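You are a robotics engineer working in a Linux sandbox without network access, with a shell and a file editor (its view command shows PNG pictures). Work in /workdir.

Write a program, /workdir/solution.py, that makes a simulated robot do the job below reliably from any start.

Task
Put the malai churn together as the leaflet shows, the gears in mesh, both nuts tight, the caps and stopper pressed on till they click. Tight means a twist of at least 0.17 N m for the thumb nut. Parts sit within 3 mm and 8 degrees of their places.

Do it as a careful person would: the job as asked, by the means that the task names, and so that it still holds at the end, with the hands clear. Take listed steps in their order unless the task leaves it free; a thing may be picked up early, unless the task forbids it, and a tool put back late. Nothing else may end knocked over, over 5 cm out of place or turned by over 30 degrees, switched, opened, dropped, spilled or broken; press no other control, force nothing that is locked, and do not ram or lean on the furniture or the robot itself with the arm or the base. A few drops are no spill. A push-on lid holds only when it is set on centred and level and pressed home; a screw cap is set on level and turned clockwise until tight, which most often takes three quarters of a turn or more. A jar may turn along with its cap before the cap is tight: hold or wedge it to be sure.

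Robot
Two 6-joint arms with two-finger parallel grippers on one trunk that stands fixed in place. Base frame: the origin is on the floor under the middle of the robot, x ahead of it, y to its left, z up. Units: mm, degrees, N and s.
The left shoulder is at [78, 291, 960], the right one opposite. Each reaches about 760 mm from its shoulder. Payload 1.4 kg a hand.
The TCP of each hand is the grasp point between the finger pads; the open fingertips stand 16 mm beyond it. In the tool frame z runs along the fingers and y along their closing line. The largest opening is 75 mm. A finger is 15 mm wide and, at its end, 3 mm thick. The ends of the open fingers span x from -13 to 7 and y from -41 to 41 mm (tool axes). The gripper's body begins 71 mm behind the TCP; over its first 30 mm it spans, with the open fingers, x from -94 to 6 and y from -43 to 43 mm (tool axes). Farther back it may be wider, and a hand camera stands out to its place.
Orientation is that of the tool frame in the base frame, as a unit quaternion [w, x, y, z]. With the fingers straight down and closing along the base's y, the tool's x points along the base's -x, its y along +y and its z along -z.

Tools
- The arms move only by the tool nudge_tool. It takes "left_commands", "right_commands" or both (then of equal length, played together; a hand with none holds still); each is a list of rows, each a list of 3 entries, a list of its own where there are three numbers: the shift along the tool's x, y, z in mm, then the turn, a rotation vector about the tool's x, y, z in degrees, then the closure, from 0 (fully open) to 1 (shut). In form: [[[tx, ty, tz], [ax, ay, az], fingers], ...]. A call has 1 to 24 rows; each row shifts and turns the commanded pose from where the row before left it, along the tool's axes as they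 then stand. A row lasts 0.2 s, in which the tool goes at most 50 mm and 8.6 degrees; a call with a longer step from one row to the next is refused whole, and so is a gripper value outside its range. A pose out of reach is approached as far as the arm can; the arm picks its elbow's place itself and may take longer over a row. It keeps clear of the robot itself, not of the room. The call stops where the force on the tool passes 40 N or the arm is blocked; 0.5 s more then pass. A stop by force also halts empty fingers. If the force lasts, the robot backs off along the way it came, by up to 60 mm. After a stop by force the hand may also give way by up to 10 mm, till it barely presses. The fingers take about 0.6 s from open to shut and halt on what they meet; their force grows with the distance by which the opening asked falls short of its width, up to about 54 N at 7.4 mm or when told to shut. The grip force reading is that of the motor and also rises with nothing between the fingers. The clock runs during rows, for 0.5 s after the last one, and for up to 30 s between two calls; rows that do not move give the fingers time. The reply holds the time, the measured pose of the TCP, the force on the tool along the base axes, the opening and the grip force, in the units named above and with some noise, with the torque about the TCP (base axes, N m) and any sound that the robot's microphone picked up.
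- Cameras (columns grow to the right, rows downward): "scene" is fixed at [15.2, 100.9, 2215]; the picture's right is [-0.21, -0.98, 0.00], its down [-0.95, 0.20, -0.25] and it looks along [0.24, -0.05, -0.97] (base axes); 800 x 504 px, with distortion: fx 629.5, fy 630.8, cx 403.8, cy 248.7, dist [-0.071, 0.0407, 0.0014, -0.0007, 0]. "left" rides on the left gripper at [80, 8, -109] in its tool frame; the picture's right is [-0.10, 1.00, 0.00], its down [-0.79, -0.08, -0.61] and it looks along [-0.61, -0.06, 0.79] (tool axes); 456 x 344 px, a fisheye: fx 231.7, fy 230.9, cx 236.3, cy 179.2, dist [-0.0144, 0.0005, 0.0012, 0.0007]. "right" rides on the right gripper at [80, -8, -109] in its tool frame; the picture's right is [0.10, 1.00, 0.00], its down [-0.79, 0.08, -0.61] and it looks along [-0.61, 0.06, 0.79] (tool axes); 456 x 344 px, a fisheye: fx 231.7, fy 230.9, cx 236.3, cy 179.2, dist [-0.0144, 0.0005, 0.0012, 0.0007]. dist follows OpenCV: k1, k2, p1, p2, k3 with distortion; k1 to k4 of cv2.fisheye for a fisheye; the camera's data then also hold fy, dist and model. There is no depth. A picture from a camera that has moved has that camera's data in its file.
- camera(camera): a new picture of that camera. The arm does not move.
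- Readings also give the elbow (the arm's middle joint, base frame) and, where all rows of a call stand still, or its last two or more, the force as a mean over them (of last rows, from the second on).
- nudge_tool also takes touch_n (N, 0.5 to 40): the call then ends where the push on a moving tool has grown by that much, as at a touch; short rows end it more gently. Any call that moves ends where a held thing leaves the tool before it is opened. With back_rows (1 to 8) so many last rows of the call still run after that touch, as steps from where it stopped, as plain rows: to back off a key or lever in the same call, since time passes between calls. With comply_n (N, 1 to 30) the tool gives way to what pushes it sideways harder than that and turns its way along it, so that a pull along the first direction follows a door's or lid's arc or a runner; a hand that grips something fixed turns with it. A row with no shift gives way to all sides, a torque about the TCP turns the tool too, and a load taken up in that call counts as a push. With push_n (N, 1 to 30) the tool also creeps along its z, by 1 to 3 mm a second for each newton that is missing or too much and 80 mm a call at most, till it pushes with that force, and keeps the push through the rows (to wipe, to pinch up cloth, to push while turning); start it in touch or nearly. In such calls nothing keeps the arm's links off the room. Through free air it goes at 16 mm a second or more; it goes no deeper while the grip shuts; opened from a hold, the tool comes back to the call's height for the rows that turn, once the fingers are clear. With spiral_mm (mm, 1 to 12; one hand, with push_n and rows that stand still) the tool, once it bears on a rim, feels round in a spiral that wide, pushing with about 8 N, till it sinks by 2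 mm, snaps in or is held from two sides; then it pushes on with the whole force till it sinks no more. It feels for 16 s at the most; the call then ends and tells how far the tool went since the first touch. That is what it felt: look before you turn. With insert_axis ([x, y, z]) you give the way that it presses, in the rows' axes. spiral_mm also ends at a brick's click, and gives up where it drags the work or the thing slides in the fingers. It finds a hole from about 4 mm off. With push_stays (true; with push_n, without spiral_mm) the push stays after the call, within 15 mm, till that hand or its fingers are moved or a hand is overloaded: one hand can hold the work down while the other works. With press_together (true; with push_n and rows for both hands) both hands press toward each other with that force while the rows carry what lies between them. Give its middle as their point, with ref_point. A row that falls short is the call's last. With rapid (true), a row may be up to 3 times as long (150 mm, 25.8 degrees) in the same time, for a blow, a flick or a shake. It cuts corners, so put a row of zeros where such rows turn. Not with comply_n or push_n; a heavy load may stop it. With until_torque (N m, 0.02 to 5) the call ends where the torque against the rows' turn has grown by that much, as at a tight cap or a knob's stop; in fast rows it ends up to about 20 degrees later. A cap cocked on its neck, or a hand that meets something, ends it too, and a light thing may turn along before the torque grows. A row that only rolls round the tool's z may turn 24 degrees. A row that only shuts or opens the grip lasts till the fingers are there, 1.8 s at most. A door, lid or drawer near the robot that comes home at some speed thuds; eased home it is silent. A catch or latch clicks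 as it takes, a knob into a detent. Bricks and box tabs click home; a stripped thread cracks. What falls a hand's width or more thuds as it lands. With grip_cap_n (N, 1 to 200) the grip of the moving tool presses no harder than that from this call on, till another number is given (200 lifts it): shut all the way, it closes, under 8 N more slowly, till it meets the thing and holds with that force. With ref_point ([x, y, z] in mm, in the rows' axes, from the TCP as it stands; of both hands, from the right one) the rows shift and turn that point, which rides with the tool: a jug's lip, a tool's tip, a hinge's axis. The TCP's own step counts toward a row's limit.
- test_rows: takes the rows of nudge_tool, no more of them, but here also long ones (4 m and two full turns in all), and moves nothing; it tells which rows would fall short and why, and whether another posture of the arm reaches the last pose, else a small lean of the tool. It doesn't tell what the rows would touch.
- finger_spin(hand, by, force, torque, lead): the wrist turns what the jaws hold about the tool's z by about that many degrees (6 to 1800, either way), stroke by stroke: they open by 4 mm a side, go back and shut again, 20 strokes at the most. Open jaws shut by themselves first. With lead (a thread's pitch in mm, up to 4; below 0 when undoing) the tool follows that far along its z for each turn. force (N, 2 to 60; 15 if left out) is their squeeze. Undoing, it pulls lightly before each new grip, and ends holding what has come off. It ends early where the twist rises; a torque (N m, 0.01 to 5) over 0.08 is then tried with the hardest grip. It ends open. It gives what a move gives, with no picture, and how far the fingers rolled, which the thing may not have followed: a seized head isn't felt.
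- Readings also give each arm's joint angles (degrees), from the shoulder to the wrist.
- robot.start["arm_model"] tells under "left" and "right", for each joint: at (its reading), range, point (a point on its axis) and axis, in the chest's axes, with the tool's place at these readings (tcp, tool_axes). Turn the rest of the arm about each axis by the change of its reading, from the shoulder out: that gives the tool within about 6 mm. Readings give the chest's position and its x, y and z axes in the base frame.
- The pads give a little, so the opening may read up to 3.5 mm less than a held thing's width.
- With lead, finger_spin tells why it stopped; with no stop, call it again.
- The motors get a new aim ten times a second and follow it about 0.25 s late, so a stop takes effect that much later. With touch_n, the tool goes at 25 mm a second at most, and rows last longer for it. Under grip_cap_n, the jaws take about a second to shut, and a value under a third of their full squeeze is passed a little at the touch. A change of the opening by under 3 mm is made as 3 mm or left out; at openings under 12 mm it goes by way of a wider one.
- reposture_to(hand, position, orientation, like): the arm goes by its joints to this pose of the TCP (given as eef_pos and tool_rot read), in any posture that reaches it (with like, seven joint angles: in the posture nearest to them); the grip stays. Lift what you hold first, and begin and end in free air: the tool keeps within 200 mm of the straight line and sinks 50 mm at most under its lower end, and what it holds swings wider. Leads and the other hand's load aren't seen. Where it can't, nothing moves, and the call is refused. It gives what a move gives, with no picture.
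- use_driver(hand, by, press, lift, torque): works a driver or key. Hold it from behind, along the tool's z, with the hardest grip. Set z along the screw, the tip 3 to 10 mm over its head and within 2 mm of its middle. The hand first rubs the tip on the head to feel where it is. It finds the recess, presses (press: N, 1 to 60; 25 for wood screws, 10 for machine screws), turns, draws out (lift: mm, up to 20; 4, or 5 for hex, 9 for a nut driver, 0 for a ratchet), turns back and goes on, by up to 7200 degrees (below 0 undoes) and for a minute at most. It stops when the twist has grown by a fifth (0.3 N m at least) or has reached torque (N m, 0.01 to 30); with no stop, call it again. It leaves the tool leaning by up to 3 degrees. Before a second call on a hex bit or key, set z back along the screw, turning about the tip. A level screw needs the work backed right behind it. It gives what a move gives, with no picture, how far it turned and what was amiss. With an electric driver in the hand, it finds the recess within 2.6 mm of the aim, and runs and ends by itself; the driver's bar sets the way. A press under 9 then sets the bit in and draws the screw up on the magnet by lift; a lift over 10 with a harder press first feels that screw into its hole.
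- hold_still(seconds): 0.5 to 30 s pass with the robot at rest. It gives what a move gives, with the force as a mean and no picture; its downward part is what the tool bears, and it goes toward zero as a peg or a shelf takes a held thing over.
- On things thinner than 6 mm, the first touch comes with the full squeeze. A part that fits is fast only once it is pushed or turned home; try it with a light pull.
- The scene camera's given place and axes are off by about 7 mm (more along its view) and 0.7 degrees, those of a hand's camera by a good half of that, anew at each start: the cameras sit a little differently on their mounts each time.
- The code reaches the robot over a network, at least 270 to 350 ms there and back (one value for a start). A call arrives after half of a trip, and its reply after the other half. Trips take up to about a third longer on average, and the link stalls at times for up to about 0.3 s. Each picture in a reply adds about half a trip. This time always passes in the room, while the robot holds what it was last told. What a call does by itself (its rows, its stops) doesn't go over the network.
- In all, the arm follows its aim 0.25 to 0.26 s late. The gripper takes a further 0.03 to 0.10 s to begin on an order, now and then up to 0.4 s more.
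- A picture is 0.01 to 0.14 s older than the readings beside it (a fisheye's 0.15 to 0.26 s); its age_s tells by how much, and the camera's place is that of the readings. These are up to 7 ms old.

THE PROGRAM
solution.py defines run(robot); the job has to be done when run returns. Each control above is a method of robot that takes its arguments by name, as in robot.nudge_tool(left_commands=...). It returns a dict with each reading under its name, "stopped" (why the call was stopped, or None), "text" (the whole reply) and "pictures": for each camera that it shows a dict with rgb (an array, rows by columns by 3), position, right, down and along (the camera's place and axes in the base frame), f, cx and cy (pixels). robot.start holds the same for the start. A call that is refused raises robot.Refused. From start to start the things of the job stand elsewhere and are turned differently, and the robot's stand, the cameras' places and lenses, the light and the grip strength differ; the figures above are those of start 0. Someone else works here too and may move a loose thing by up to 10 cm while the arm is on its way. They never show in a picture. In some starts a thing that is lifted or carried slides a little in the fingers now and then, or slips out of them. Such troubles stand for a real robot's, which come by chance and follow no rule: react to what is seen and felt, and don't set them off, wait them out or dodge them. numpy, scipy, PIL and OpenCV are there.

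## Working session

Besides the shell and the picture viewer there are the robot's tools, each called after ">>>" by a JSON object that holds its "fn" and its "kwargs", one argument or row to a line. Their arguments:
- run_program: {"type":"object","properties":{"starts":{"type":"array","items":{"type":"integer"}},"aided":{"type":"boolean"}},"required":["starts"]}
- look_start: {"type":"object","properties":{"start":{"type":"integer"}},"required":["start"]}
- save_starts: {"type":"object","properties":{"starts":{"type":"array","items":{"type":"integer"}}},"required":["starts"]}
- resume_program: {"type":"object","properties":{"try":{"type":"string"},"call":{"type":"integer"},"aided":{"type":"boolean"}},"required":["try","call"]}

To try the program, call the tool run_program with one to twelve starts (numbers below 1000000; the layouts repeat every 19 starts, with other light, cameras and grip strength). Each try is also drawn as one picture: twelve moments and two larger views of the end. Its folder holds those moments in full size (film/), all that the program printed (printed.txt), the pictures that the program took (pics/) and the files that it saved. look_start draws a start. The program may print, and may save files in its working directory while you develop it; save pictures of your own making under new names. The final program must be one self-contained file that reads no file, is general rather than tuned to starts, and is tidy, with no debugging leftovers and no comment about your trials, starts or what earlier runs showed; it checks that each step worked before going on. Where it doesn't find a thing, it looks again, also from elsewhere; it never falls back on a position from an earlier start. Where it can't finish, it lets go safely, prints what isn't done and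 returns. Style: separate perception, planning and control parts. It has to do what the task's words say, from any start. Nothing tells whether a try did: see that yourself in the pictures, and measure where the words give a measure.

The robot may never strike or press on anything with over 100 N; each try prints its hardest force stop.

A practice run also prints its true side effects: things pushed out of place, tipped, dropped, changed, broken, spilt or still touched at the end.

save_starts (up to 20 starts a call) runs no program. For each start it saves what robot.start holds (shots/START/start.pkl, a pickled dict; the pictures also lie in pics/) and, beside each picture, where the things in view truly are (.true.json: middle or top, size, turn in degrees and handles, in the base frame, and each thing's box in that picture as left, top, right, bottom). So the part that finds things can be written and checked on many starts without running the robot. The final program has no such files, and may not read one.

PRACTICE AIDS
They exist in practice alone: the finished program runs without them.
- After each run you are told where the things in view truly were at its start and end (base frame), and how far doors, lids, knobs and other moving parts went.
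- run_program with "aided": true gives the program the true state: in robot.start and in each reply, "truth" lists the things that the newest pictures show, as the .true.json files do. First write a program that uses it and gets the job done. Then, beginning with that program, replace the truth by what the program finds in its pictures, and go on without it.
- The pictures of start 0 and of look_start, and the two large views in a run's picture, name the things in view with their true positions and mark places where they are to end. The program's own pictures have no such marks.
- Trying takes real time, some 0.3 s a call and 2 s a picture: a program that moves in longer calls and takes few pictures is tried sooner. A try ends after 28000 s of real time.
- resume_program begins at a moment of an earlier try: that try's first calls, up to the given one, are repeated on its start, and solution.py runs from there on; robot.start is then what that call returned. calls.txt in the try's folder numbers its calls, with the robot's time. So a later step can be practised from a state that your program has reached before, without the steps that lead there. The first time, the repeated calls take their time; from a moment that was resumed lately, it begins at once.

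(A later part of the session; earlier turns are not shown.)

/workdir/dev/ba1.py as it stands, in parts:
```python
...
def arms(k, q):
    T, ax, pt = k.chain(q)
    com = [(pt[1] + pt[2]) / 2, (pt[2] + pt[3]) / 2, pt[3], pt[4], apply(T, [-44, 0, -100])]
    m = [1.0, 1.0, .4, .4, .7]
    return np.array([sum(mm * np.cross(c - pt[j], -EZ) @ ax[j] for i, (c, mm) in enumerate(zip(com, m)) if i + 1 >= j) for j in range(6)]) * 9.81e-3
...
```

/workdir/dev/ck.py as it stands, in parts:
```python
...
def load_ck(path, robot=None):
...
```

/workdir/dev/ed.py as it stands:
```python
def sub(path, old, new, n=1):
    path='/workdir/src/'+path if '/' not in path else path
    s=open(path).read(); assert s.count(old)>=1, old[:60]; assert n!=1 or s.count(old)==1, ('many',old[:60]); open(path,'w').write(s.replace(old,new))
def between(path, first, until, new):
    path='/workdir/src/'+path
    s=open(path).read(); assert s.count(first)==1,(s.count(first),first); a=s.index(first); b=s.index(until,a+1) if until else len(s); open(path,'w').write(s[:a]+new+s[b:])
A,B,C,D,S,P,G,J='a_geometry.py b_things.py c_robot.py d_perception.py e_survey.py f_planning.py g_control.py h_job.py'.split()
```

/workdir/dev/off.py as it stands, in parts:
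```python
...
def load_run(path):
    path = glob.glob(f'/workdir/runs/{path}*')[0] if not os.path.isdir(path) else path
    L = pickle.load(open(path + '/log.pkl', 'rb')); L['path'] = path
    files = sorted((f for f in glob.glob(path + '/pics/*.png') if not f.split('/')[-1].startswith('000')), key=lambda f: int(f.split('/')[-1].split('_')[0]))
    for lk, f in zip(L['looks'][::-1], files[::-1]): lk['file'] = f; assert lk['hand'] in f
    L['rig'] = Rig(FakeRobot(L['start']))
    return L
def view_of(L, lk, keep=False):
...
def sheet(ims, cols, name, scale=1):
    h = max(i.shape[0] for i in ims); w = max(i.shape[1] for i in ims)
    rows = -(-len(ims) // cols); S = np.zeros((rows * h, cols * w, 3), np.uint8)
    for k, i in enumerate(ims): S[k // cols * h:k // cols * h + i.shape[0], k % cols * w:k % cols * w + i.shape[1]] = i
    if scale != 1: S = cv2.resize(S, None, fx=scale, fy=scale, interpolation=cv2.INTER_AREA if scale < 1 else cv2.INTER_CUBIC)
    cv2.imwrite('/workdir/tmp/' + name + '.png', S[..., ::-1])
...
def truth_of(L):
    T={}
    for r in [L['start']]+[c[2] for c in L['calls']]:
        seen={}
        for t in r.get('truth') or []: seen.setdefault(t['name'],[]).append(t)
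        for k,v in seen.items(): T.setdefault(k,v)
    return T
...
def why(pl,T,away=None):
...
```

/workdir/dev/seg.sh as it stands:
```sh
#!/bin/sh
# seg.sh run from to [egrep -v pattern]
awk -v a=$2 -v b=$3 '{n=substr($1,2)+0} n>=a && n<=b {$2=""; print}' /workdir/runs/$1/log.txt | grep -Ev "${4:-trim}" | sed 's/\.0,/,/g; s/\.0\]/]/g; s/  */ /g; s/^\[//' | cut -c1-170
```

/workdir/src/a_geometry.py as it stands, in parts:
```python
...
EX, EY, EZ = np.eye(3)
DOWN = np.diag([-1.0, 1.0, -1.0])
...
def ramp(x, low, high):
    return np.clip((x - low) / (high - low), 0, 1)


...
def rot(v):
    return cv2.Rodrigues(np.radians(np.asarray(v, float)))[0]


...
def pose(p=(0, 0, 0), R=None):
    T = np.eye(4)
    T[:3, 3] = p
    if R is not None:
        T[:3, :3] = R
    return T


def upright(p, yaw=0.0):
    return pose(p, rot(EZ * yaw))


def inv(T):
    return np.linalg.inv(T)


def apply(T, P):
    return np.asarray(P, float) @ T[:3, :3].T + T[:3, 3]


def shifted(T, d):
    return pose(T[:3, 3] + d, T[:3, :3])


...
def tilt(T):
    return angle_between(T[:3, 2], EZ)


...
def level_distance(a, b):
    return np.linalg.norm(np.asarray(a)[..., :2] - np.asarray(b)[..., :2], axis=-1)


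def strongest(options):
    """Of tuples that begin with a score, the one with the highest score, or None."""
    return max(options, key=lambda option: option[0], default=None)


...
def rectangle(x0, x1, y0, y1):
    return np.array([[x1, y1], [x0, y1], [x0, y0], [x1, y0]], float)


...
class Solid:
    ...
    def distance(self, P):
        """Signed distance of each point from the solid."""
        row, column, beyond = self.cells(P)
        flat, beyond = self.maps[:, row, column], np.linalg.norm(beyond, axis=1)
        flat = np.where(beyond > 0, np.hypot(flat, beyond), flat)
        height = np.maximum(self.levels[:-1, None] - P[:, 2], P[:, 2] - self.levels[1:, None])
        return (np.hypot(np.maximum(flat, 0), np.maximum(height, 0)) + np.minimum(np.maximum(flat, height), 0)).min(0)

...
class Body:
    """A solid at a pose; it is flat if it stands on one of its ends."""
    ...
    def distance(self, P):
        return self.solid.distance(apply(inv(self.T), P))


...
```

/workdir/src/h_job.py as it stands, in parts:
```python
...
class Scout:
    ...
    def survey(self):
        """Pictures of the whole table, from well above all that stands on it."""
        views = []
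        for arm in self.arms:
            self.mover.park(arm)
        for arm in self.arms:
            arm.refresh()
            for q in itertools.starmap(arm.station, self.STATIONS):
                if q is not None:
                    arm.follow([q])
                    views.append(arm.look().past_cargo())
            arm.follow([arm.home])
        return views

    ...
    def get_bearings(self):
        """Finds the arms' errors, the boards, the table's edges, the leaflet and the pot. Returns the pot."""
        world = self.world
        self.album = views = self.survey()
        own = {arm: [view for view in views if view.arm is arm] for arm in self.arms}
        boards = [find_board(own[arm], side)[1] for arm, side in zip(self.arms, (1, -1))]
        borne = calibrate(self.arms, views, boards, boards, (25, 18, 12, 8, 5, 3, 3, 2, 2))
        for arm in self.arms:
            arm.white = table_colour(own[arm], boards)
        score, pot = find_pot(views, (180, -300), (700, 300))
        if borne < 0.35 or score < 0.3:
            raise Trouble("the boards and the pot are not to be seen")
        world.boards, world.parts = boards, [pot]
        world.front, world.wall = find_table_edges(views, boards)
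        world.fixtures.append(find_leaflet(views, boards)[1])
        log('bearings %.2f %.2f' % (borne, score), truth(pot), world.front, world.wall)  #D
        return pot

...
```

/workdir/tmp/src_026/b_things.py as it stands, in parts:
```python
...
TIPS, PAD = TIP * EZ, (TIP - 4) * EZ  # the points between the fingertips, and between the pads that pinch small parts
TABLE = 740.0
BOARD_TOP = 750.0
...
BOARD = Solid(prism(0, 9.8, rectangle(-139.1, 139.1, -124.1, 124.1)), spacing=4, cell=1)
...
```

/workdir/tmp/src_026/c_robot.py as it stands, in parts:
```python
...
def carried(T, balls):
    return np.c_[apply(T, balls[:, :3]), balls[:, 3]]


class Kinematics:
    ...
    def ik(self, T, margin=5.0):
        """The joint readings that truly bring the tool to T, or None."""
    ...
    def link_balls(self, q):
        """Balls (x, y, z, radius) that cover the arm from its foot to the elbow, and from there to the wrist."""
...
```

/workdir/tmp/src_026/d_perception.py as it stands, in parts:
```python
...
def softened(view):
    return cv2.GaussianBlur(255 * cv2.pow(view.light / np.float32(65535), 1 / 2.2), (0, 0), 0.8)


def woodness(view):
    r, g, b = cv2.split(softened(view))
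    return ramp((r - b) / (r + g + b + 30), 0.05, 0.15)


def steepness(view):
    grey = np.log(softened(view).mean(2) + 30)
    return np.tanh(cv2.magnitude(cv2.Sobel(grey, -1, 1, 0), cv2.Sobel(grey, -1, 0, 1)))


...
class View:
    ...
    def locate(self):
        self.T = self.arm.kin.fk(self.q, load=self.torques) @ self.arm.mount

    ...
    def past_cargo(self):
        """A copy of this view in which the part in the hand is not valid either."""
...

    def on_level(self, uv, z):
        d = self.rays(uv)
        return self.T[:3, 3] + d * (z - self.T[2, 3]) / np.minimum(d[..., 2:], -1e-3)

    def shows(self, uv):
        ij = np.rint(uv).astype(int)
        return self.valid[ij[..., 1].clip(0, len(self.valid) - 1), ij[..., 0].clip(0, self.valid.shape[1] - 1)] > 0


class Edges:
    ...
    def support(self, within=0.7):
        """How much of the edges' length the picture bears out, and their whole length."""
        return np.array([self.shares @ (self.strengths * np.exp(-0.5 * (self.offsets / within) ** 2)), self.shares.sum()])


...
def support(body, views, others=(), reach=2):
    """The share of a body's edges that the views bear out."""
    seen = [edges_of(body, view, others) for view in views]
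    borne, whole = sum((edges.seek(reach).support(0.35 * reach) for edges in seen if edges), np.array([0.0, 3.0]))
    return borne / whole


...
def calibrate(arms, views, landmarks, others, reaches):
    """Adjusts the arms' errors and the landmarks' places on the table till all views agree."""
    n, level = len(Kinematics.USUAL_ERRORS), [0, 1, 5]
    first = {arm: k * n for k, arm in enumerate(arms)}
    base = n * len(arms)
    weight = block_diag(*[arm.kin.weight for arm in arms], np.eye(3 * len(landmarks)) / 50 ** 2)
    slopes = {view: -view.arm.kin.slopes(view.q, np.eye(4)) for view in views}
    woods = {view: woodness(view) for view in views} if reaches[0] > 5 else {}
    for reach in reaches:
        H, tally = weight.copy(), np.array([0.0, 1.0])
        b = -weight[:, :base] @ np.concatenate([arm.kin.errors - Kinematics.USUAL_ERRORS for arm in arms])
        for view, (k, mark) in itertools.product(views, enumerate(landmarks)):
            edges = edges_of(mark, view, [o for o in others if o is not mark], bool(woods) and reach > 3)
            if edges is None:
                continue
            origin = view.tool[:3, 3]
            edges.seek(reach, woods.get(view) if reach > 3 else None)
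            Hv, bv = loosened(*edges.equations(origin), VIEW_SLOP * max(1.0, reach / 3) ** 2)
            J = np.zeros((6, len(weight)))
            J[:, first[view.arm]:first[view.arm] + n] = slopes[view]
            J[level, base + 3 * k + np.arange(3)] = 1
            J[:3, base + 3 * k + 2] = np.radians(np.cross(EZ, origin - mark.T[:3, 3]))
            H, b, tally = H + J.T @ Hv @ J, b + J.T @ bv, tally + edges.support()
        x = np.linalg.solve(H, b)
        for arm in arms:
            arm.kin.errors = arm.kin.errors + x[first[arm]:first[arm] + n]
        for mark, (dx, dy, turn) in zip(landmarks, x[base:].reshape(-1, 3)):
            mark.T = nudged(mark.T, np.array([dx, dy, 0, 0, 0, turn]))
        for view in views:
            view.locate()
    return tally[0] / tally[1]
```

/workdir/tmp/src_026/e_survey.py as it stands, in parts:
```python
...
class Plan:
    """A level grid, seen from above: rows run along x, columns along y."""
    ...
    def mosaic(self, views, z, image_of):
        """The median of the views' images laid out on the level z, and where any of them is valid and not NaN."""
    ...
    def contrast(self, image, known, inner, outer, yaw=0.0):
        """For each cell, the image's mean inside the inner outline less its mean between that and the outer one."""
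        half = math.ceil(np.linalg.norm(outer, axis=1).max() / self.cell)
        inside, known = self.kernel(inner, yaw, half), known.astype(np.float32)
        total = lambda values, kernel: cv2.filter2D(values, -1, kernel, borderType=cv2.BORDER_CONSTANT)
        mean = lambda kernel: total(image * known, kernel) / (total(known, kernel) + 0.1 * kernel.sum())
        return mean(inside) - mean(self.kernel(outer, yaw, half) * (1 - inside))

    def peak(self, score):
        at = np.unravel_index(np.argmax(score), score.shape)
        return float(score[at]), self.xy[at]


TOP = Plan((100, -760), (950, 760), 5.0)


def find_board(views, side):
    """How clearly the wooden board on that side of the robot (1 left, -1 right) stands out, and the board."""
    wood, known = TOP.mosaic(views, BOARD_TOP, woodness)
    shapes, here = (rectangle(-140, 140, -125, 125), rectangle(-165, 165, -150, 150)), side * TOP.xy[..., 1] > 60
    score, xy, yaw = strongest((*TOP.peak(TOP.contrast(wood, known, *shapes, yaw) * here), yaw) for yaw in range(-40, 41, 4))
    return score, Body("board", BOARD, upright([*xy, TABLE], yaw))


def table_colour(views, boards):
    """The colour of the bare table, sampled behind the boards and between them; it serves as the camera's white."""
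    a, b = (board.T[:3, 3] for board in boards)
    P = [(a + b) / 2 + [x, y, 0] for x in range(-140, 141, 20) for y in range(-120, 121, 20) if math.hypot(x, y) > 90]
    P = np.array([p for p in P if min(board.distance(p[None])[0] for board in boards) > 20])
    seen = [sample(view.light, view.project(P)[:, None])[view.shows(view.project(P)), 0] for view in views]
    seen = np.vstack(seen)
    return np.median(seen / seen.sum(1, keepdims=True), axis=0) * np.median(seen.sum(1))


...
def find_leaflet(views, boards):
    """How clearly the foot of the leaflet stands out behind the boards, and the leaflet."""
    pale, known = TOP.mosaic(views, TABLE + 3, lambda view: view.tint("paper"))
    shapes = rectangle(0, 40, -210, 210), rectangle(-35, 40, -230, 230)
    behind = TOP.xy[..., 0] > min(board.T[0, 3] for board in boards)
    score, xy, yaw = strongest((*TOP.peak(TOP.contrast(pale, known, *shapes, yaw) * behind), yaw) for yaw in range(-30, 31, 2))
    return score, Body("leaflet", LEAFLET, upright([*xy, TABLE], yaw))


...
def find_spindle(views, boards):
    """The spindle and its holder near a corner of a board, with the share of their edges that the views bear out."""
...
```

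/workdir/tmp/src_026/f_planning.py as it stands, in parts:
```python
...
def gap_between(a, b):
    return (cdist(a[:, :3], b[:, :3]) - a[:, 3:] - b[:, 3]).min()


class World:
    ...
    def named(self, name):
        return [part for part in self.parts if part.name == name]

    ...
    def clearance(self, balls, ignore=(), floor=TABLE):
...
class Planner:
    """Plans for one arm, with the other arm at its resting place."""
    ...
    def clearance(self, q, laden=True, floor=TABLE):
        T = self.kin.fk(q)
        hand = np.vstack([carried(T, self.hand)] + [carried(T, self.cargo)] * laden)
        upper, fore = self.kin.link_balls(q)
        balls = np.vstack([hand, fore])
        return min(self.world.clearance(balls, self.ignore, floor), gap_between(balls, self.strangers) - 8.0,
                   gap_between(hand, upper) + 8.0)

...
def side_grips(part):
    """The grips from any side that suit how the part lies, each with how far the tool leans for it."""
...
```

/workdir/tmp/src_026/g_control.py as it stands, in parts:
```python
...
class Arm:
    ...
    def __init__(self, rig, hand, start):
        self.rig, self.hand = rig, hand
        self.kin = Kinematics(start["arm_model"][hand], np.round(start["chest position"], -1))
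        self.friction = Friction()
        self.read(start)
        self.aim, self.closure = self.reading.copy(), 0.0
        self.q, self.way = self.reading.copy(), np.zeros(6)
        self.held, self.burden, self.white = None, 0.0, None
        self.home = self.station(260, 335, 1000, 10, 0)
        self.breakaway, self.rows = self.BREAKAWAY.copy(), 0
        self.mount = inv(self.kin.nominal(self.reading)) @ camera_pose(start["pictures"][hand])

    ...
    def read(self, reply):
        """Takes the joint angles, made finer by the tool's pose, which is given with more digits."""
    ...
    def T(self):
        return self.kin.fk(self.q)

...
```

```bash
cd /workdir && cat > /tmp/e8.py <<'E'
exec(open('/workdir/dev/ed.py').read())
between(D, 'def woodness(view):', 'def steepness(', '''def warmth(view):
    r, g, b = cv2.split(softened(view))
    return (r - b) / (r + g + b + 30)


def woodness(view):
    return ramp(warmth(view) - view.arm.cast, 0.025, 0.11)


''')
between(D, '    def on_level(self', '    def shows(', '')
between(S, 'TOP = Plan(', 'def table_colour(', '''TOP = Plan((100, -760), (950, 760), 5.0)
WORKSPACE = (np.abs(TOP.xy - [440, 0]) < [220, 570]).all(2)


def colour_cast(views):
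    """How warm the bare table looks to a camera; much of the workspace is bare, and the rest is mostly warmer."""
    warm, known = TOP.mosaic(views, TABLE, warmth)
    return float(np.quantile(warm[known & WORKSPACE], 0.3))


def find_board(views, side):
    """The wooden board on that side of the robot (1 left, -1 right)."""
    wood, known = TOP.mosaic(views, BOARD_TOP, woodness)
    shapes, here = (rectangle(-140, 140, -125, 125), rectangle(-165, 165, -150, 150)), WORKSPACE & (side * TOP.xy[..., 1] > 60)
    _, xy, yaw = strongest((*TOP.peak(TOP.contrast(wood, known, *shapes, yaw) * here), yaw) for yaw in range(-40, 41, 4))
    return Body("board", BOARD, upright([*xy, TABLE], yaw))


''')
sub(S, '''    """How clearly the foot of the leaflet stands out behind the boards, and the leaflet."""''', '''    """The leaflet, found by its pale foot behind the boards."""''')
sub(S, '''    score, xy, yaw = strongest((*TOP.peak(TOP.contrast(pale''', '''    _, xy, yaw = strongest((*TOP.peak(TOP.contrast(pale''')
sub(S, '''    return score, Body("leaflet"''', '''    return Body("leaflet"''')
sub(J, 'find_leaflet(views, boards)[1]', 'find_leaflet(views, boards)')
sub(J, '''        boards = [find_board(own[arm], side)[1] for arm, side in zip(self.arms, (1, -1))]
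        borne = calibrate(self.arms, views, boards, boards, (25, 18, 12, 8, 5, 3, 3, 2, 2))
''', '''        for arm in self.arms:
            arm.cast = colour_cast(own[arm])
        boards = [find_board(own[arm], side) for arm, side in zip(self.arms, (1, -1))]
        calibrate(self.arms, views, boards, boards, (25, 18, 12, 8, 5, 3, 3, 2, 2))
        borne = min(support(board, views) for board in boards)
''')
sub(G, '''self.held, self.burden, self.white = None, 0.0, None''', '''self.held, self.burden = None, 0.0
        self.white = self.cast = None''')
sub(D, '''        H, tally = weight.copy(), np.array([0.0, 1.0])
''', '''        H = weight.copy()
''')
sub(D, '''            H, b, tally = H + J.T @ Hv @ J, b + J.T @ bv, tally + edges.support()
        x = np.linalg.solve(H, b)
        for arm''', '''            H, b = H + J.T @ Hv @ J, b + J.T @ bv
        x = np.linalg.solve(H, b)
        for arm''')
sub(D, '''            view.locate()
    return tally[0] / tally[1]
''', '''            view.locate()
''')
E
python3 /tmp/e8.py; grep -n "def support" -A10 src/d_perception.py | tail -12; cat > dev/b2.py <<'E'
exec(open('/workdir/dev/off.py').read())
for d in sorted(glob.glob('/workdir/runs/02[57]_*'))[int(sys.argv[1])::2]:
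    L=load_run(d); T=truth_of(L); row=[]; arms=L['rig'].arms
    views=[view_of(L,lk).past_cargo() for lk in L['looks'][6:22]]
    own={a:[v for v in views if v.arm is a] for a in arms}
    for a in arms: a.cast=colour_cast(own[a])
    boards=[find_board(own[a],s) for a,s in zip(arms,(1,-1))]
    cs=[np.array(T[nm][0]['centre'][:2]) for nm in ('paddle board','gear board')]
    e0=[level_distance(b.T[:3,3],c) for b,c in zip(boards,cs)]
    calibrate(arms,views,boards,boards,(25, 18, 12, 8, 5, 3, 3, 2, 2))
    print(d.split('/')[-1][:12].ljust(12),' | '.join('%.2f e%.0f>%.1f s%.2f'%(a.cast,e,level_distance(b.T[:3,3],c),support(b,views)) for a,e,b,c in zip(arms,e0,boards,cs)),'sp %.2f'%find_spindle(views,boards)[0],flush=True)
E
(python3 dev/b2.py 0 > /tmp/b0 & python3 dev/b2.py 1 > /tmp/b1; wait); cat /tmp/b0 /tmp/b1
```

```text
--
221:def support(body, views, others=(), reach=2):
222-    """The share of a body's edges that the views bear out."""
223-    seen = [edges_of(body, view, others) for view in views]
224-    borne, whole = sum((edges.seek(reach).support(0.35 * reach) for edges in seen if edges), np.array([0.0, 3.0]))
225-    return borne / whole
226-
227-
228-def lattice(reach, heights=(0,)):
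229-    """Level shifts by up to reach, at each of the heights."""
230-    steps = np.linspace(-reach, reach, 2 * min(round(reach), 9) + 1)
231-    return np.array(list(itertools.product(steps, steps, heights)))
025_start0   0.02 e5>0.8 s0.65 | 0.02 e7>0.6 s0.75 sp 0.55
025_start12  0.06 e8>1.5 s0.66 | 0.05 e9>1.1 s0.72 sp 0.49
025_start14  0.01 e3>1.1 s0.57 | 0.02 e13>0.4 s0.69 sp 0.58
025_start18  0.02 e5>1.0 s0.79 | 0.02 e8>0.9 s0.73 sp 0.54
025_start4   0.03 e10>0.6 s0.78 | 0.04 e13>1.2 s0.74 sp 0.55
025_start6   0.01 e13>0.6 s0.75 | -0.00 e21>1.1 s0.78 sp 0.54
027_start12  0.06 e8>1.7 s0.67 | 0.05 e9>1.0 s0.72 sp 0.49
027_start18  0.02 e5>1.2 s0.80 | 0.02 e11>1.1 s0.74 sp 0.55
027_start20  0.03 e19>0.0 s0.74 | 0.04 e7>1.2 s0.78 sp 0.66
027_start25  0.06 e8>0.9 s0.73 | 0.04 e16>1.3 s0.77 sp 0.55
027_start27  -0.03 e9>1.9 s0.65 | -0.01 e8>0.9 s0.73 sp 0.51
027_start29  0.03 e26>1.0 s0.75 | 0.03 e21>2.4 s0.74 sp 0.61
025_start11  0.02 e12>0.2 s0.65 | 0.02 e19>1.6 s0.73 sp 0.60
025_start13  0.03 e44>1.2 s0.70 | 0.04 e17>2.4 s0.67 sp 0.55
025_start16  0.01 e8>0.6 s0.71 | 0.01 e13>2.8 s0.65 sp 0.57
025_start2   0.03 e17>0.6 s0.67 | 0.02 e10>0.9 s0.76 sp 0.56
025_start5   0.03 e16>1.3 s0.69 | 0.04 e12>1.4 s0.79 sp 0.59
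025_start7   0.03 e9>1.1 s0.73 | 0.05 e10>2.4 s0.76 sp 0.54
027_start17  0.03 e8>2.0 s0.73 | 0.04 e13>0.5 s0.73 sp 0.67
027_start19  0.02 e5>0.9 s0.65 | 0.02 e7>0.4 s0.70 sp 0.53
027_start22  0.05 e20>0.3 s0.61 | 0.03 e17>0.8 s0.69 sp 0.65
027_start26  0.02 e9>1.2 s0.76 | 0.04 e10>2.8 s0.78 sp 0.64
027_start28  0.02 e12>0.7 s0.73 | 0.06 e19>1.5 s0.73 sp 0.62
027_start34  0.01 e3>0.4 s0.72 | 0.03 e8>1.8 s0.76 sp 0.53
```

```bash
cd /workdir && sed -n 1,142p src/c_robot.py; grep -n "spindle cap" runs/027_start17/log.txt | head -3 | cut -c1-200
```

```text
# ======================================================================================================
# Models: the robot
# ======================================================================================================

HANDS = ("left", "right")
REAL_JOINTS = [0, 1, 3, 4, 5, 6]
SQUARE = np.array([0.0, 0.0, 90.0, 90.0, 90.0, 0.0])  # the posture in which all axes lie along the base's
OPEN = 75.0

# A finger, level by level from its tip: z, far x, near x, inner y and outer y (y from the pad).
FINGER = np.array([
    [16, -5.5, 5.6, 0.0, 2.9], [12, -9.4, 6.0, 0.0, 3.5], [6, -14.3, 5.9, 0.0, 4.6], [-2, -21.5, 5.8, 0.2, 6.1],
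    [-12, -30.6, 6.0, 0.8, 7.7], [-22, -39.0, 6.0, 1.3, 11.8], [-32, -48.4, 6.0, 2.0, 16.0],
    [-42, -58.4, 6.0, 2.8, 20.3], [-50, -74.0, 6.0, 3.0, 23.2], [-56, -92.0, 6.0, 3.0, 24.5],
    [-80, -92.0, 6.0, 3.0, 28.0]])


def finger_balls():
    balls, z = [], TIP - 1.3
    while z > -66:
        far, near, inner, outer = (np.interp(-z, -FINGER[:, 0], FINGER[:, k]) for k in range(1, 5))
        r = (outer - inner) / 2
        count = math.ceil((near - far - 2 * r) / (1.3 * r)) + 1
        balls += [[x, inner + r, z, 1.15 * r] for x in np.linspace(far + r, near - r, count)]
        z -= 1.3 * r
    return np.array(balls)


FINGER_BALLS = finger_balls()
PALM_BALLS = np.array([[x, y, -88, 20] for x in (-80, -56, -32, -8) for y in (-30, -10, 10, 30)]
                      + [[-44, 0, z, 36] for z in (-110, -140, -170)]
                      + [[x, 0, -118, 18] for x in (0, 20, 40, 60)] + [[80, 0, -116, 28]], float)


def hand_balls(width):
    """Balls (x, y, z, radius) that cover the hand, in the tool frame."""
    finger = FINGER_BALLS + [0, width / 2, 0, 0]
    return np.vstack([finger, finger * [1, -1, 1, 1], PALM_BALLS])


def carried(T, balls):
    return np.c_[apply(T, balls[:, :3]), balls[:, 3]]


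class Kinematics:
    """One arm. Its errors: six joint offsets, four joints' give under gravity, its foot's pose, its hand's length."""

    USUAL_ERRORS = np.array([0, 0.1, 0.15, 0, 0, 0, 0.06, -0.12, 0.32, 0.1, -2.5, -0.5, -3.4, 0, -0.95, 0, -3.0])
    ERROR_SPREAD = np.array([0.7, 0.6, 0.5, 2.6, 2.4, 2.6, 0.02, 0.04, 0.08, 0.1, 14, 5, 4, 0.2, 0.3, 0.1, 1.0])
    ZEROED_AT = np.array([0.0, 30.0, 95.0, 54.0, 90.0, 0.0])  # in this posture the TCP is read almost truly
    MASSES = np.array([1.0, 1.0, 0.4, 0.4, 0.7])

    def __init__(self, model, chest):
        self.limits = np.array(model["range"])[REAL_JOINTS]
        self.zero = np.array(model["at"])[REAL_JOINTS]
        self.axes = unit(np.array(model["axis"])[REAL_JOINTS])
        self.points = np.array(model["point"])[REAL_JOINTS] + chest
        self.tool = pose(model["tcp"] + chest, Rotation.from_matrix(np.array(model["tool_axes"]).T).as_matrix())
        self.tool, axes, self.points = self.chain(SQUARE)
        self.axes, self.zero = np.round(axes), SQUARE
        self.foot = self.points[0]
        self.wrist = np.array([self.points[5, 0], self.foot[1], self.points[4, 2]])
        self.errors = self.USUAL_ERRORS.copy()
        slopes = self.slopes(self.ZEROED_AT, np.eye(4))[:3]
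        self.weight = np.diag(self.ERROR_SPREAD ** -2.0) + slopes.T @ slopes / 1.2 ** 2

    def chain(self, q):
        """The tool's pose as the robot reads it, and each joint's axis and a point on it."""
        R, p = np.eye(3), np.zeros(3)
        axes, points = np.empty((6, 3)), np.empty((6, 3))
        for j, angle in enumerate(q - self.zero):
            axes[j], points[j] = R @ self.axes[j], R @ self.points[j] + p
            R = R @ rot(self.axes[j] * angle)
            p = points[j] - R @ self.points[j]
        return pose(p, R) @ self.tool, axes, points

    def nominal(self, q):
        return self.chain(q)[0]

    def jacobian(self, q, point=(0, 0, 0)):
        """Shift of a point of the tool, and turn of the tool, for a degree of each joint."""
        T, axes, points = self.chain(q)
        return np.vstack([np.radians(np.cross(axes, apply(T, point) - points)).T, axes.T])

    def gravity(self, q):
        """The torque of the arm's own weight about each joint, in N m."""
        T, axes, p = self.chain(q)
        centres = np.array([(p[1] + p[2]) / 2, (p[2] + p[3]) / 2, p[3], p[4], apply(T, [-44, 0, -100])])
        beyond = np.triu(np.ones((6, 5)), -1) * self.MASSES
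        arm = beyond @ centres - beyond.sum(1)[:, None] * p
        return (arm[:, 0] * axes[:, 1] - arm[:, 1] * axes[:, 0]) * 9.81e-3

    def deviation(self, load, errors):
        return errors[:6] + np.concatenate([[0], errors[6:10], [0]]) * load

    def footing(self, errors):
        return nudged(pose(self.foot), errors[10:16]) @ pose(-self.foot)

    def fk(self, q, errors=None, load=None):
        """Where the tool truly is at these joint readings."""
        errors = self.errors if errors is None else errors
        load = self.gravity(q) if load is None else load
        return self.footing(errors) @ self.nominal(q + self.deviation(load, errors)) @ pose(EZ * errors[16])

    def slopes(self, q, frame):
        """How a frame on the tool moves for a unit of each of the errors."""
        load = self.gravity(q)
        at = self.fk(q, load=load) @ frame
        moved = [self.fk(q, self.errors + 0.05 * e, load) @ frame for e in np.eye(len(self.errors))]
        return np.array([difference(T, at) for T in moved]).T / 0.05

    def ik(self, T, margin=5.0):
        """The joint readings that truly bring the tool to T, or None."""
        M = inv(self.footing(self.errors)) @ T @ inv(self.tool @ pose(EZ * self.errors[16]))
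        w = apply(M, self.wrist) - self.foot
        azimuth = math.atan2(w[1], w[0])
        R = rot(-EZ * math.degrees(azimuth)) @ M[:3, :3]
        pitch, side, roll = math.atan2(R[0, 2], R[2, 2]), -math.asin(R[1, 2]), math.atan2(R[1, 0], R[1, 1])
        flat = lambda v: complex(v[0], -v[2])
        upper, fore = flat(self.points[2] - self.points[1]), flat(self.points[3] - self.points[2])
        span = (complex(math.hypot(w[0], w[1]), -w[2]) - flat(self.points[1] - self.foot)
                - flat(self.wrist - self.points[3]) * np.exp(1j * pitch))
        stretch = (abs(span) ** 2 - abs(upper) ** 2 - abs(fore) ** 2) / (2 * abs(upper) * abs(fore))
        if abs(stretch) > math.cos(math.radians(15 + 3 * margin)):
            return None
        elbow = math.acos(stretch) - np.angle(fore / upper)
        shoulder = np.angle(span / (upper + fore * np.exp(1j * elbow)))
        turns = np.degrees([azimuth, shoulder, elbow, pitch - shoulder - elbow, side, roll])
        q = SQUARE + self.axes.sum(1) * wrap(turns)
        q = q - self.deviation(self.gravity(q), self.errors)
        return q if np.all((q > self.limits[:, 0] + margin) & (q < self.limits[:, 1] - margin)) else None

    def link_balls(self, q):
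        """Balls (x, y, z, radius) that cover the arm from its foot to the elbow, and from there to the wrist."""
        _, axes, p = self.chain(q + self.errors[:6])
        wrist = p[4] + axes[4] * ((p[5] - p[4]) @ axes[4])
        upper = [[*p[0], 60]] + [[*(p[1] + (p[2] - p[1]) * t), 55] for t in (0, 0.2, 0.4, 0.6)]
        fore = [[*(p[2] + (p[3] - p[2]) * t), 55] for t in (0, 0.25, 0.5, 0.75, 1)]
        fore += [[*wrist, 42], [*(p[4] + 35 * axes[4]), 48], [*((p[3] + p[4]) / 2), 48]]
        return [carried(self.footing(self.errors), np.array(balls)) for balls in (upper, fore)]


21:[131 35s] examine spindle cap [ 165.16 -161.65] 0.41 ('spindle cap', 'tilt 0', True, 'TRUE [167.0, -162.0, 747.0] yaw -100 tilt 0 err [-0.6  2.2  0.5]') [272, 216]
722:[880 74s] ===== spindle cap ck_880 rss 283 wall 2958
723:[880 109s] TROUBLE there is no way to take the spindle cap to its place ck_880 rss 283
```

```bash
cd /workdir && cat > dev/r5.py <<'E'
exec(open('/workdir/dev/off.py').read())
import collections
job=load_ck('/workdir/runs/027_start17/ck_880.pkl'); W=job.world; p=W.named('spindle cap')[0]
print(p.middle,tilt(p.T),'front',W.front,apply(inv(W.boards[1].T),p.middle),job.churn['pot'].middle)
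gs=list(side_grips(p))
for arm in job.rig.arms:
    pl=Planner(W,arm,15.9+12,[p])
    print(arm.hand,arm.kin.foot,len(gs),collections.Counter(why(pl,p.T@g.T) for g,_ in gs))
    print([(round(l),why(pl,p.T@g.T)) for g,l in gs if not why(pl,p.T@g.T).startswith('at')][:10])
L=load_run('027_start17'); ims=[]
for lk in L['looks']:
    if 880<lk['call']<=891: v=view_of(L,lk); ims.append(v.rgb)
sheet(ims[:2],2,'a')
E
python3 dev/r5.py
```

```text
[ 166.44 -159.84  747.51] 0.06625449237172173 front 150.0 [-171.93  -20.42    7.51] [280.64  52.65 792.04]
left [ 60.  300.  919.1] 1376 Counter({'at ik far': 676, 'at slab': 608, 'at ik j4': 46, 'at ik j6': 36, 'at other': 10})
[]
right [  60.  -300.   919.1] 1376 Counter({'at slab': 701, 'at ik far': 448, 'at ik j3': 170, 'at ik j6': 48, 'at crank': 9})
[]
```

View /workdir/tmp/a.png

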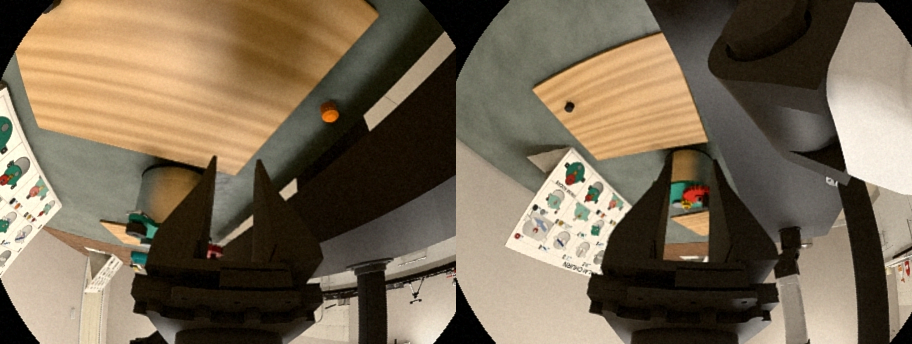

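```bash
cd /workdir && cat > dev/r6.py <<'E'
exec(open('/workdir/dev/off.py').read())
job=load_ck('/workdir/runs/027_start17/ck_880.pkl'); W=job.world; p=W.named('spindle cap')[0]
print(job.rig.arms[1].kin.limits.T)
for arm in job.rig.arms:
    pl=Planner(W,arm,15.9+8,[p]); res=[]
    for az,ln,spin in itertools.product(range(-90,91,10),range(15,80,5),range(0,360,10)):
        R=rot(rot(EZ*az)@EY*ln)@rot(EZ*spin)@DOWN
        T=pose(p.middle+EZ*2-R@(TIPS-5*EZ),R); q=arm.kin.ik(T,1.0)
        if q is not None:
            hand=carried(T,pl.hand); up,fore=arm.kin.link_balls(q); b=np.vstack([hand,fore])
            res.append(((W.fixtures[0].distance(b[:,:3])-b[:,3]).min(),pl.clearance(q,False),az,ln,spin,np.degrees(np.arcsin(R[2,1])),*q))
    res=np.array(res); print(arm.hand,len(res))
    for lo,hi in ((0,8),(8,16),(16,25),(25,35),(35,50)):
        r=res[(np.abs(res[:,5])>=lo)&(np.abs(res[:,5])<hi)]
        if len(r): print(lo,hi,(r[:,1]>0).sum(),r[np.argmax(np.minimum(r[:,0],r[:,1]+8))].round())
E
python3 dev/r6.py
```

```text
[[-148.  -88.    2.  -88.    2. -118.]
 [ 173.  118.  175.   88.  178.  118.]]
left 2670
0 8 0 [ -8. -13.  30.  40.  40.   6.  59.  61.  81.  40.  48.  94.]
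8 16 0 [  1. -13.  30.  40.  50.  13.  59.  59.  84.  38.  48. 105.]
16 25 0 [  6.  -3.  20.  35.  60.  22.  60.  60.  77.  50.  53. 114.]
25 35 0 [  8.  -3.  20.  35. 290. -35.  65.  76.  40.  68.  53. -10.]
35 50 0 [ 16.  -4.  20.  40. 290. -40.  63.  79.  36.  71.  48. -12.]
right 5619
0 8 0 [ -8. -13. -30.  40. 320.  -6.  13.  42. 132.  39.  60.  44.]
8 16 0 [ -5. -13.  10.  40.  30.  13.  35.  49. 112.  57.  70.  -3.]
16 25 0 [  6.  -3.  20.  35.  60.  22.  42.  45. 115.  54.  73. -24.]
25 35 0 [  8.  -3. -20.  35.  70.  35.  33.  34. 130.  41.  59. -45.]
35 50 0 [  8.  -3. -10.  35.  80.  35.  36.  35. 126.  45.  61. -52.]
```

```bash
cd /workdir && dev/seg.sh 027_start12 374 600 "trim|regained" | cut -c1-175 | head -60
```

```text
374 pot 0.54 [ 0.32 -0.07 0.28 -0.42 -0.34 0.23] [279.8 -27.44 739.85]
374 lid [-0.12 -0.08 85.46 -0.06 0.05 0.02]
374 spindle yaw -156.7 top [-0.03 -0.1 ] [0. 0.] t 0 err [ 0.1 -0.3 -0. ]
374 CHECK lid 1 0.59 0.58 [-0.35 -0.02] [ 0.17 -0.25 -0.23 -0.26 -0.29 -0.01] TRUE [280, -28, 844] yaw 86 tilt 0 err [ 0.3 -0.6 -0. ]
374 PLACED lid TRUE [280, -28, 844] yaw 86 tilt 0 err [ 0.3 -0.6 -0. ]
374 ===== ring ck_374 rss 277 wall 896
374 RESTAGE by dragging ring -0.6709343931126757 [ -0. -110. 0.] lean 15
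379 confirm ring borne 0.66 alike 0.79 [-1.04 1.18 -0.17 -0.05 0.02 0. ] TRUE [213, -369, 742] yaw -158 tilt 0 err [-2.1 0.2 -0.2]
391 drag from [2.35 0.11 1.37] [-2.8 -0.6 6.9]
393 drag to [-1.62 2.5 -2.54] [-2.49 4.87 2.78] TRUE [213, -371, 742] yaw -158 tilt 0 err [ -5. -106.6 -0.2]
401 examine ring [ 207.98 -477.55] 0.04 ('stopper', 'tilt 0', True, 'TRUE [344, -286, 758] yaw 66 tilt 0 err [-142.2 -191.7 -10.1]') [150, 217, 151]
414 examine ring [ 211.76 -372.36] 0.79 ('ring', 'tilt 0', True, 'TRUE [213, -371, 742] yaw -158 tilt 0 err [-1. -0.6 -0.1]') [177, 178, 151]
414 RESTAGE by dragging ring -0.6709343931126757 [ -0. -110. 0.] lean 15
419 confirm ring borne 0.64 alike 0.81 [-1.16 0.93 -0.15 -0.03 0.02 -0. ] TRUE [213, -371, 742] yaw -158 tilt 0 err [-2.2 0.4 -0.2]
425 drag from [ 2.84 -0.86 1.56] [-1.6 -0.1 5.5]
427 drag to [-1.48 3.96 -2.58] [-2.39 5.73 4.49] TRUE [213, -371, 742] yaw -158 tilt 0 err [ -5.3 -105.7 -0.2]
436 examine ring [ 207.66 -476.74] 0.04 ('stopper', 'tilt 0', True, 'TRUE [344, -286, 758] yaw 66 tilt 0 err [-138.2 -200. -10.1]') [151, 217, 151]
448 examine ring [ 211.78 -372.88] 0.78 ('ring', 'tilt 0', True, 'TRUE [213, -371, 742] yaw -158 tilt 0 err [-1.2 -0.5 -0. ]') [178, 177, 151]
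448 RESTAGE by dragging ring -0.48861283631872077 [ -0. -110. 0.] lean 15
453 confirm ring borne 0.65 alike 0.81 [-1.51 0.3 -0.13 0.01 0. -0. ] TRUE [213, -371, 742] yaw -158 tilt 0 err [-2.7 -0.2 -0.2]
458 drag from [ 3.31 -0.45 1.49] [-1.9 -0.5 5.9]
460 drag to [-1.26 0.88 -2.61] [-2.74 4.8 2.81] TRUE [213, -372, 742] yaw -158 tilt 0 err [ -5.8 -108.2 -0.2]
469 examine ring [ 207.24 -480.19] 0.04 ('ring', 'tilt 0', True, 'TRUE [213, -372, 742] yaw -158 tilt 0 err [ -8. -117.9 -0. ]') [151, 217, 149]
481 examine ring [ 211.56 -373.78] 0.80 ('ring', 'tilt 0', True, 'TRUE [213, -372, 742] yaw -158 tilt 0 err [-0.9 -0.5 -0.1]') [177, 177, 151]
481 RESTAGE by dragging ring -0.5756242133083505 [ -0. -110. 0.] lean 15
486 confirm ring borne 0.67 alike 0.79 [-1.69 0.22 -0.09 -0.04 0.02 -0. ] TRUE [213, -372, 742] yaw -158 tilt 0 err [-2.6 -0.3 -0.2]
492 drag from [ 3.66 -1.27 1.38] [-2.5 0.8 7.6]
493 drag to [ 0.16 2.46 -2.59] [-3.7 4.2 1.5] TRUE [212, -373, 742] yaw -158 tilt 0 err [ -3.4 -105.8 -0.2]
502 examine ring [ 208.64 -478.77] 0.04 ('stopper', 'tilt 0', True, 'TRUE [344, -286, 758] yaw 66 tilt 0 err [-136.1 -198.3 -10.1]') [151, 216, 151]
514 examine ring [ 211.32 -374.45] 0.81 ('ring', 'tilt 0', True, 'TRUE [212, -373, 742] yaw -158 tilt 0 err [-0.3 -0.4 -0.1]') [177, 177, 150]
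514 RESTAGE by dragging ring -0.5756242133083505 [ -0. -110. 0.] lean 15
519 confirm ring borne 0.66 alike 0.80 [-1.62 0.66 -0.04 -0.02 0. -0. ] TRUE [212, -373, 742] yaw -158 tilt 0 err [-1.9 0.2 -0.2]
525 drag from [ 4.19 -0.85 1.27] [-2.4 1.1 8.6]
527 drag to [-3.21 5.37 -2.43] [-2.24 5.55 4.36] TRUE [211, -394, 742] yaw -157 tilt 0 err [ -6.7 -83.2 -0.2]
536 examine ring [ 204.32 -477.22] 0.04 ('stopper', 'tilt 0', True, 'TRUE [344, -286, 758] yaw 66 tilt 0 err [-139.1 -200.3 -10.1]') [150, 216, 151]
548 examine ring [ 209.43 -394.21] 0.80 ('ring', 'tilt 0', True, 'TRUE [211, -394, 742] yaw -157 tilt 0 err [-1.3 -0.2 -0.2]') [176, 176, 151]
548 RESTAGE by dragging ring -0.10171730920512978 [ -0. -80. 0.] lean 26
554 confirm ring borne 0.83 alike 0.83 [-1.63 0.3 -0.05 0.02 0. 0. ] TRUE [211, -394, 742] yaw -157 tilt 0 err [-2.9 0.1 -0.2]
562 drag from [ 1.73 -4.46 4.68] [-2.1 -1.1 18. ]
563 !! stopped in row 17 (right hand): the force on the tool passed its limit at 46 N (the readings are from after the stop); the commanded pose is now the measured one N
564 TROUBLE the right arm fell short: stopped in row 17 (right hand): the force on the tool passed its limit at 46 N (the readings are from after the stop); the commanded
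564 RESTAGE by dragging ring 0.2705774751142019 [ -0. -80. 0.] lean 26
567 confirm ring borne 0.23 alike 0.28 [ 4.4 -4.59 0.02 0. 0. 0. ] TRUE [211, -403, 742] yaw -157 tilt 0 err [ 1.5 4.5 -0.2]
567 TROUBLE the ring is not where it was ck_567 rss 329
580 examine ring [ 208.45 -402.22] 0.74 ('ring', 'tilt 0', True, 'TRUE [211, -403, 742] yaw -157 tilt 0 err [-0.1 -0.4 -0. ]') [152, 177, 217]
580 RESTAGE by dragging ring 0.427529663762989 [ 0. -50. 0.] lean 26
583 confirm ring borne 0.82 alike 0.82 [-2.39 0.67 -0.05 0.03 0. -0. ] TRUE [211, -403, 742] yaw -157 tilt 0 err [-2.5 0.2 -0.1]
590 drag from [-1.21 -4.16 4.73] [-3.9 1.1 14.5]
591 drag to [ 1.16 -6.11 0.74] [-2.4 2.9 4.1] TRUE [205, -431, 742] yaw -157 tilt 0 err [ 8.2 -24.4 -0.1]
600 examine ring [ 213.23 -455.36] 0.77 ('ring', 'tilt 0', True, 'TRUE [205, -431, 742] yaw -157 tilt 0 err [-0.3 -1.4 -0. ]') [151, 177, 150]
600 MOUNT right score 16.7 lean 0
```

```bash
cd /workdir && cat > dev/r6.py <<'E'
exec(open('/workdir/dev/off.py').read())
job=load_ck('/workdir/runs/025_start12/ck_422.pkl'); W=job.world; p=W.named('ring')[0]
for arm in job.rig.arms[1:]:
    pl=Planner(W,arm,22.7+7,[p]); res=[]
    for yaw,ln,off in itertools.product(range(0,360,5),range(-40,41,3),(-3,0,3,6)):
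        R=rot(EZ*yaw)@rot(EY*ln)@DOWN
        T=pose(p.middle-R@(TIPS+EX*off),R); b=carried(T,pl.hand); T=shifted(T,EZ*(TABLE-0.5-(b[:,2]-b[:,3]).min())); q=arm.kin.ik(T,1.0)
        if q is not None:
            hand=carried(T,pl.hand); up,fore=arm.kin.link_balls(q); b=np.vstack([hand,fore]); g=lambda body:(body.distance(b[:,:3])-b[:,3]).min()
            res.append((g(W.fixtures[0]),g(W.boards[1]),gap_between(hand,up)+8,yaw,ln,off,*q))
    res=np.array(res); print(arm.hand,len(res))
    for r in res[np.argsort(-res[:,:3].min(1))[:8]]: print(r.round(1))
E
python3 dev/r6.py; grep -n "slab" -i NOTES* *.md dev/*.py 2>/dev/null | head -5
```

```text
right 4980
[ -1.8  -4.   82.5 250.   35.    6.  -65.5  36.  137.3  30.8  65.9  41.6]
[ -0.3  -4.   83.4 250.   38.    6.  -66.6  38.8 135.1  33.2  64.5  39.5]
[ -3.9  -4.6  64.4   0.   26.   -3.  -15.7  36.6 126.7  40.5  96.  -11.7]
[ -3.9  -4.7  63.6 355.   26.   -3.  -17.7  37.  126.   41.1  94.7  -9. ]
[  0.2  -4.8  83.4 250.   38.    3.  -66.2  38.6 135.6  32.7  64.3  39.9]
[ -1.4  -4.8  83.2 255.   35.    6.  -63.3  37.  134.8  33.3  67.1  38.9]
[  2.3  -4.8  83.  255.   38.    6.  -64.3  39.8 132.5  35.8  65.9  37. ]
[ -1.8  -4.8  82.1 250.   35.    3.  -65.1  35.8 137.8  30.3  65.7  42. ]
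dev/ck.py:7:    d = {('S', k): v for k, v in SOLIDS.items()}; d.update({('S', 'SLAB'): SLAB, ('S', 'BOARD'): BOARD, ('S', 'LEAFLET'): LEAFLET})
```

```bash
cd /workdir && dev/seg.sh 027_start18 228 300 "trim|regained| pot | spindle yaw|hover|dip to" | cut -c1-185 | head -24; echo; dev/seg.sh 027_start28 950 1015 "trim|regained| pot | spindle yaw|hover|dip to| lid " | cut -c1-185 | head -24;  grep "examine axle" runs/027_start28/log.txt | head -1 | cut -c1-200
```

```text
230 CHECK spacer 1 0.57 0.57 [-0.07 -0. ] [-0.44 0. 1.23 -4.65 2.51 -0.05] TRUE [331, -27, 793] yaw 143 tilt 2 err [ 0.3 -2. 0.3]
230 PLACED spacer TRUE [331, -27, 793] yaw 143 tilt 2 err [ 0.3 -2. 0.3]
230 ===== paddle ck_230 rss 286 wall 562
230 RESTAGE paddle tilt 89 -> 35 score 1.7 [360. 474.75 746.23] cost 4.0 graze 1.5
233 confirm paddle borne 0.49 alike 0.81 [ 0.74 -1.18 -0.57 -0.13 2.1 -1.71] TRUE [193, 159, 751] yaw 113 tilt 90 err [-1.6 -2.4 -1.8]
234 at [ 0.81 -0.79 6.02 -0.1 -0.02 0.17] lean 19 left [ 41. 23. 132. 30. 72. -31.]
245 closed [-8.07 2.12 3.22 1.38 3.27 0.55] 2.8 18.3
247 TROUBLE the paddle is not where it was ck_247 rss 286
261 examine paddle [179.29 156.48] 0.38 ('paddle', 'tilt 1', True, 'TRUE [179, 160, 749] yaw 113 tilt 180 err [-1.6 -0.1 0.2]') [190, 348, 188]
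261 RESTAGE by dragging paddle -2.530495796367916 [ 55. -95.26 0. ] lean 30
267 confirm paddle borne 0.49 alike 0.69 [-0.35 0.24 0. -0.26 0.22 0.59] TRUE [179, 160, 749] yaw 113 tilt 180 err [-1.9 0.2 0.2]
275 SHORT int angles: [14.9, 28.7, 0, 143.4, 34.4, 67.3, 72.4]
276 drag from [-16.64 -1.14 2.87] [-0.5 0.2 1.1]
278 drag to [-6.7 -2.04 3.53] [-4.2 3.81 4.29] TRUE [225, 74, 749] yaw 117 tilt 180 err [ 17.4 -10.3 0.2]
288 examine paddle [242.37 63.72] 0.51 ('paddle', 'tilt 1', True, 'TRUE [225, 74, 749] yaw 117 tilt 180 err [-1.4 -2.3 -0.1]') [165, 223, 223]
288 MOUNT left score 9.1 lean 13
292 confirm paddle borne 0.61 alike 0.82 [ 0.36 -0.11 -0.23 -0.27 0.34 -2.29] TRUE [225, 74, 749] yaw 117 tilt 180 err [-0.9 -2.3 -0.3]
293 at [-0.45 -1.28 4.17 -0.26 0.02 -0.17] lean 14 left [ 55. 19. 135. 14. 81. -39.]
298 closed [-1.03 0.16 1.37 0.35 0.09 -0.34] 20.4 21.8
299 taken 0.53 [-0.37 -0.16 0.5 0.77 -0.72 -0.27] off grip [-0.19 -0.14 1.82 0.59 -0.98 -0.56] TRUE [224, 74, 749] yaw 116 tilt 180 err [-1.1 -2.5 -0.7]

951 closed [-0.63 2.71 -2.71 1.41 1.01 -0.12] 16.6 18.2
952 taken 0.24 [ 7.57 0.62 1.91 -0.85 -1.72 2.5 ] off grip [ 8.89 0.62 -1.11 -2.31 -0.88 1.96] TRUE [313, -161, 749] yaw 88 tilt 87 err [ 7.9 -0.2 1.3]
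959 held 0.14 [-0.95 -0.11 -0.78 0.02 0.02 -0.07] TRUE [326, 128, 770] yaw 132 tilt 25 err [-2. 5. -5.1]
961 put high -1.1 [ 0.47 -0.83 -1.1 0.07 -0.31 0.01] lean 49 [ 0.8 -0.5 3.5]
972 examine axle cap [330.04 103.69] 0.43 ('axle cap', 'tilt 0', True, 'TRUE [333, 109, 747] yaw 118 tilt 0 err [ 0.4 -2. 0.7]') [178, 177, 177]
972 MOUNT left score 15.9 lean 0
976 confirm axle cap borne 0.08 alike 0.60 [-0.79 0.82 0.02 -0.01 0.01 -0. ] TRUE [333, 109, 747] yaw 118 tilt 0 err [-0.3 -1.2 0.7]
976 TROUBLE the axle cap is not where it was ck_976 rss 315
991 examine axle cap [329.08 109.31] 0.42 ('axle cap', 'tilt 0', True, 'TRUE [333, 109, 747] yaw 118 tilt 0 err [ 0.2 -1.8 0.8]') [152, 178, 177]
991 MOUNT left score 16.4 lean 0
994 confirm axle cap borne 0.04 alike 0.59 [-0.64 0.28 0.01 -0. 0.01 0. ] TRUE [333, 109, 747] yaw 118 tilt 0 err [-0.4 -1.5 0.8]
994 TROUBLE the axle cap is not where it was ck_994 rss 329
1008 examine axle cap [329.01 109.69] 0.41 ('axle cap', 'tilt 0', True, 'TRUE [333, 109, 747] yaw 118 tilt 0 err [ 0.3 -2. 0.8]') [151, 177, 178]
1008 MOUNT left score 15.6 lean 0
1012 confirm axle cap borne 0.08 alike 0.62 [-0.58 0.51 0.02 0. 0.02 0. ] TRUE [333, 109, 747] yaw 118 tilt 0 err [-0.3 -1.4 0.8]
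1012 TROUBLE the axle cap is not where it was ck_1012 rss 335
[125 35s] examine axle cap [ 314.05 -167.2 ] 0.34 ('axle cap', 'tilt 85', False, 'TRUE [313.0, -163.0, 749.0] yaw 92 tilt 88 err [ 0.1 -0.6  0.6]') [150, 151, 151]
```

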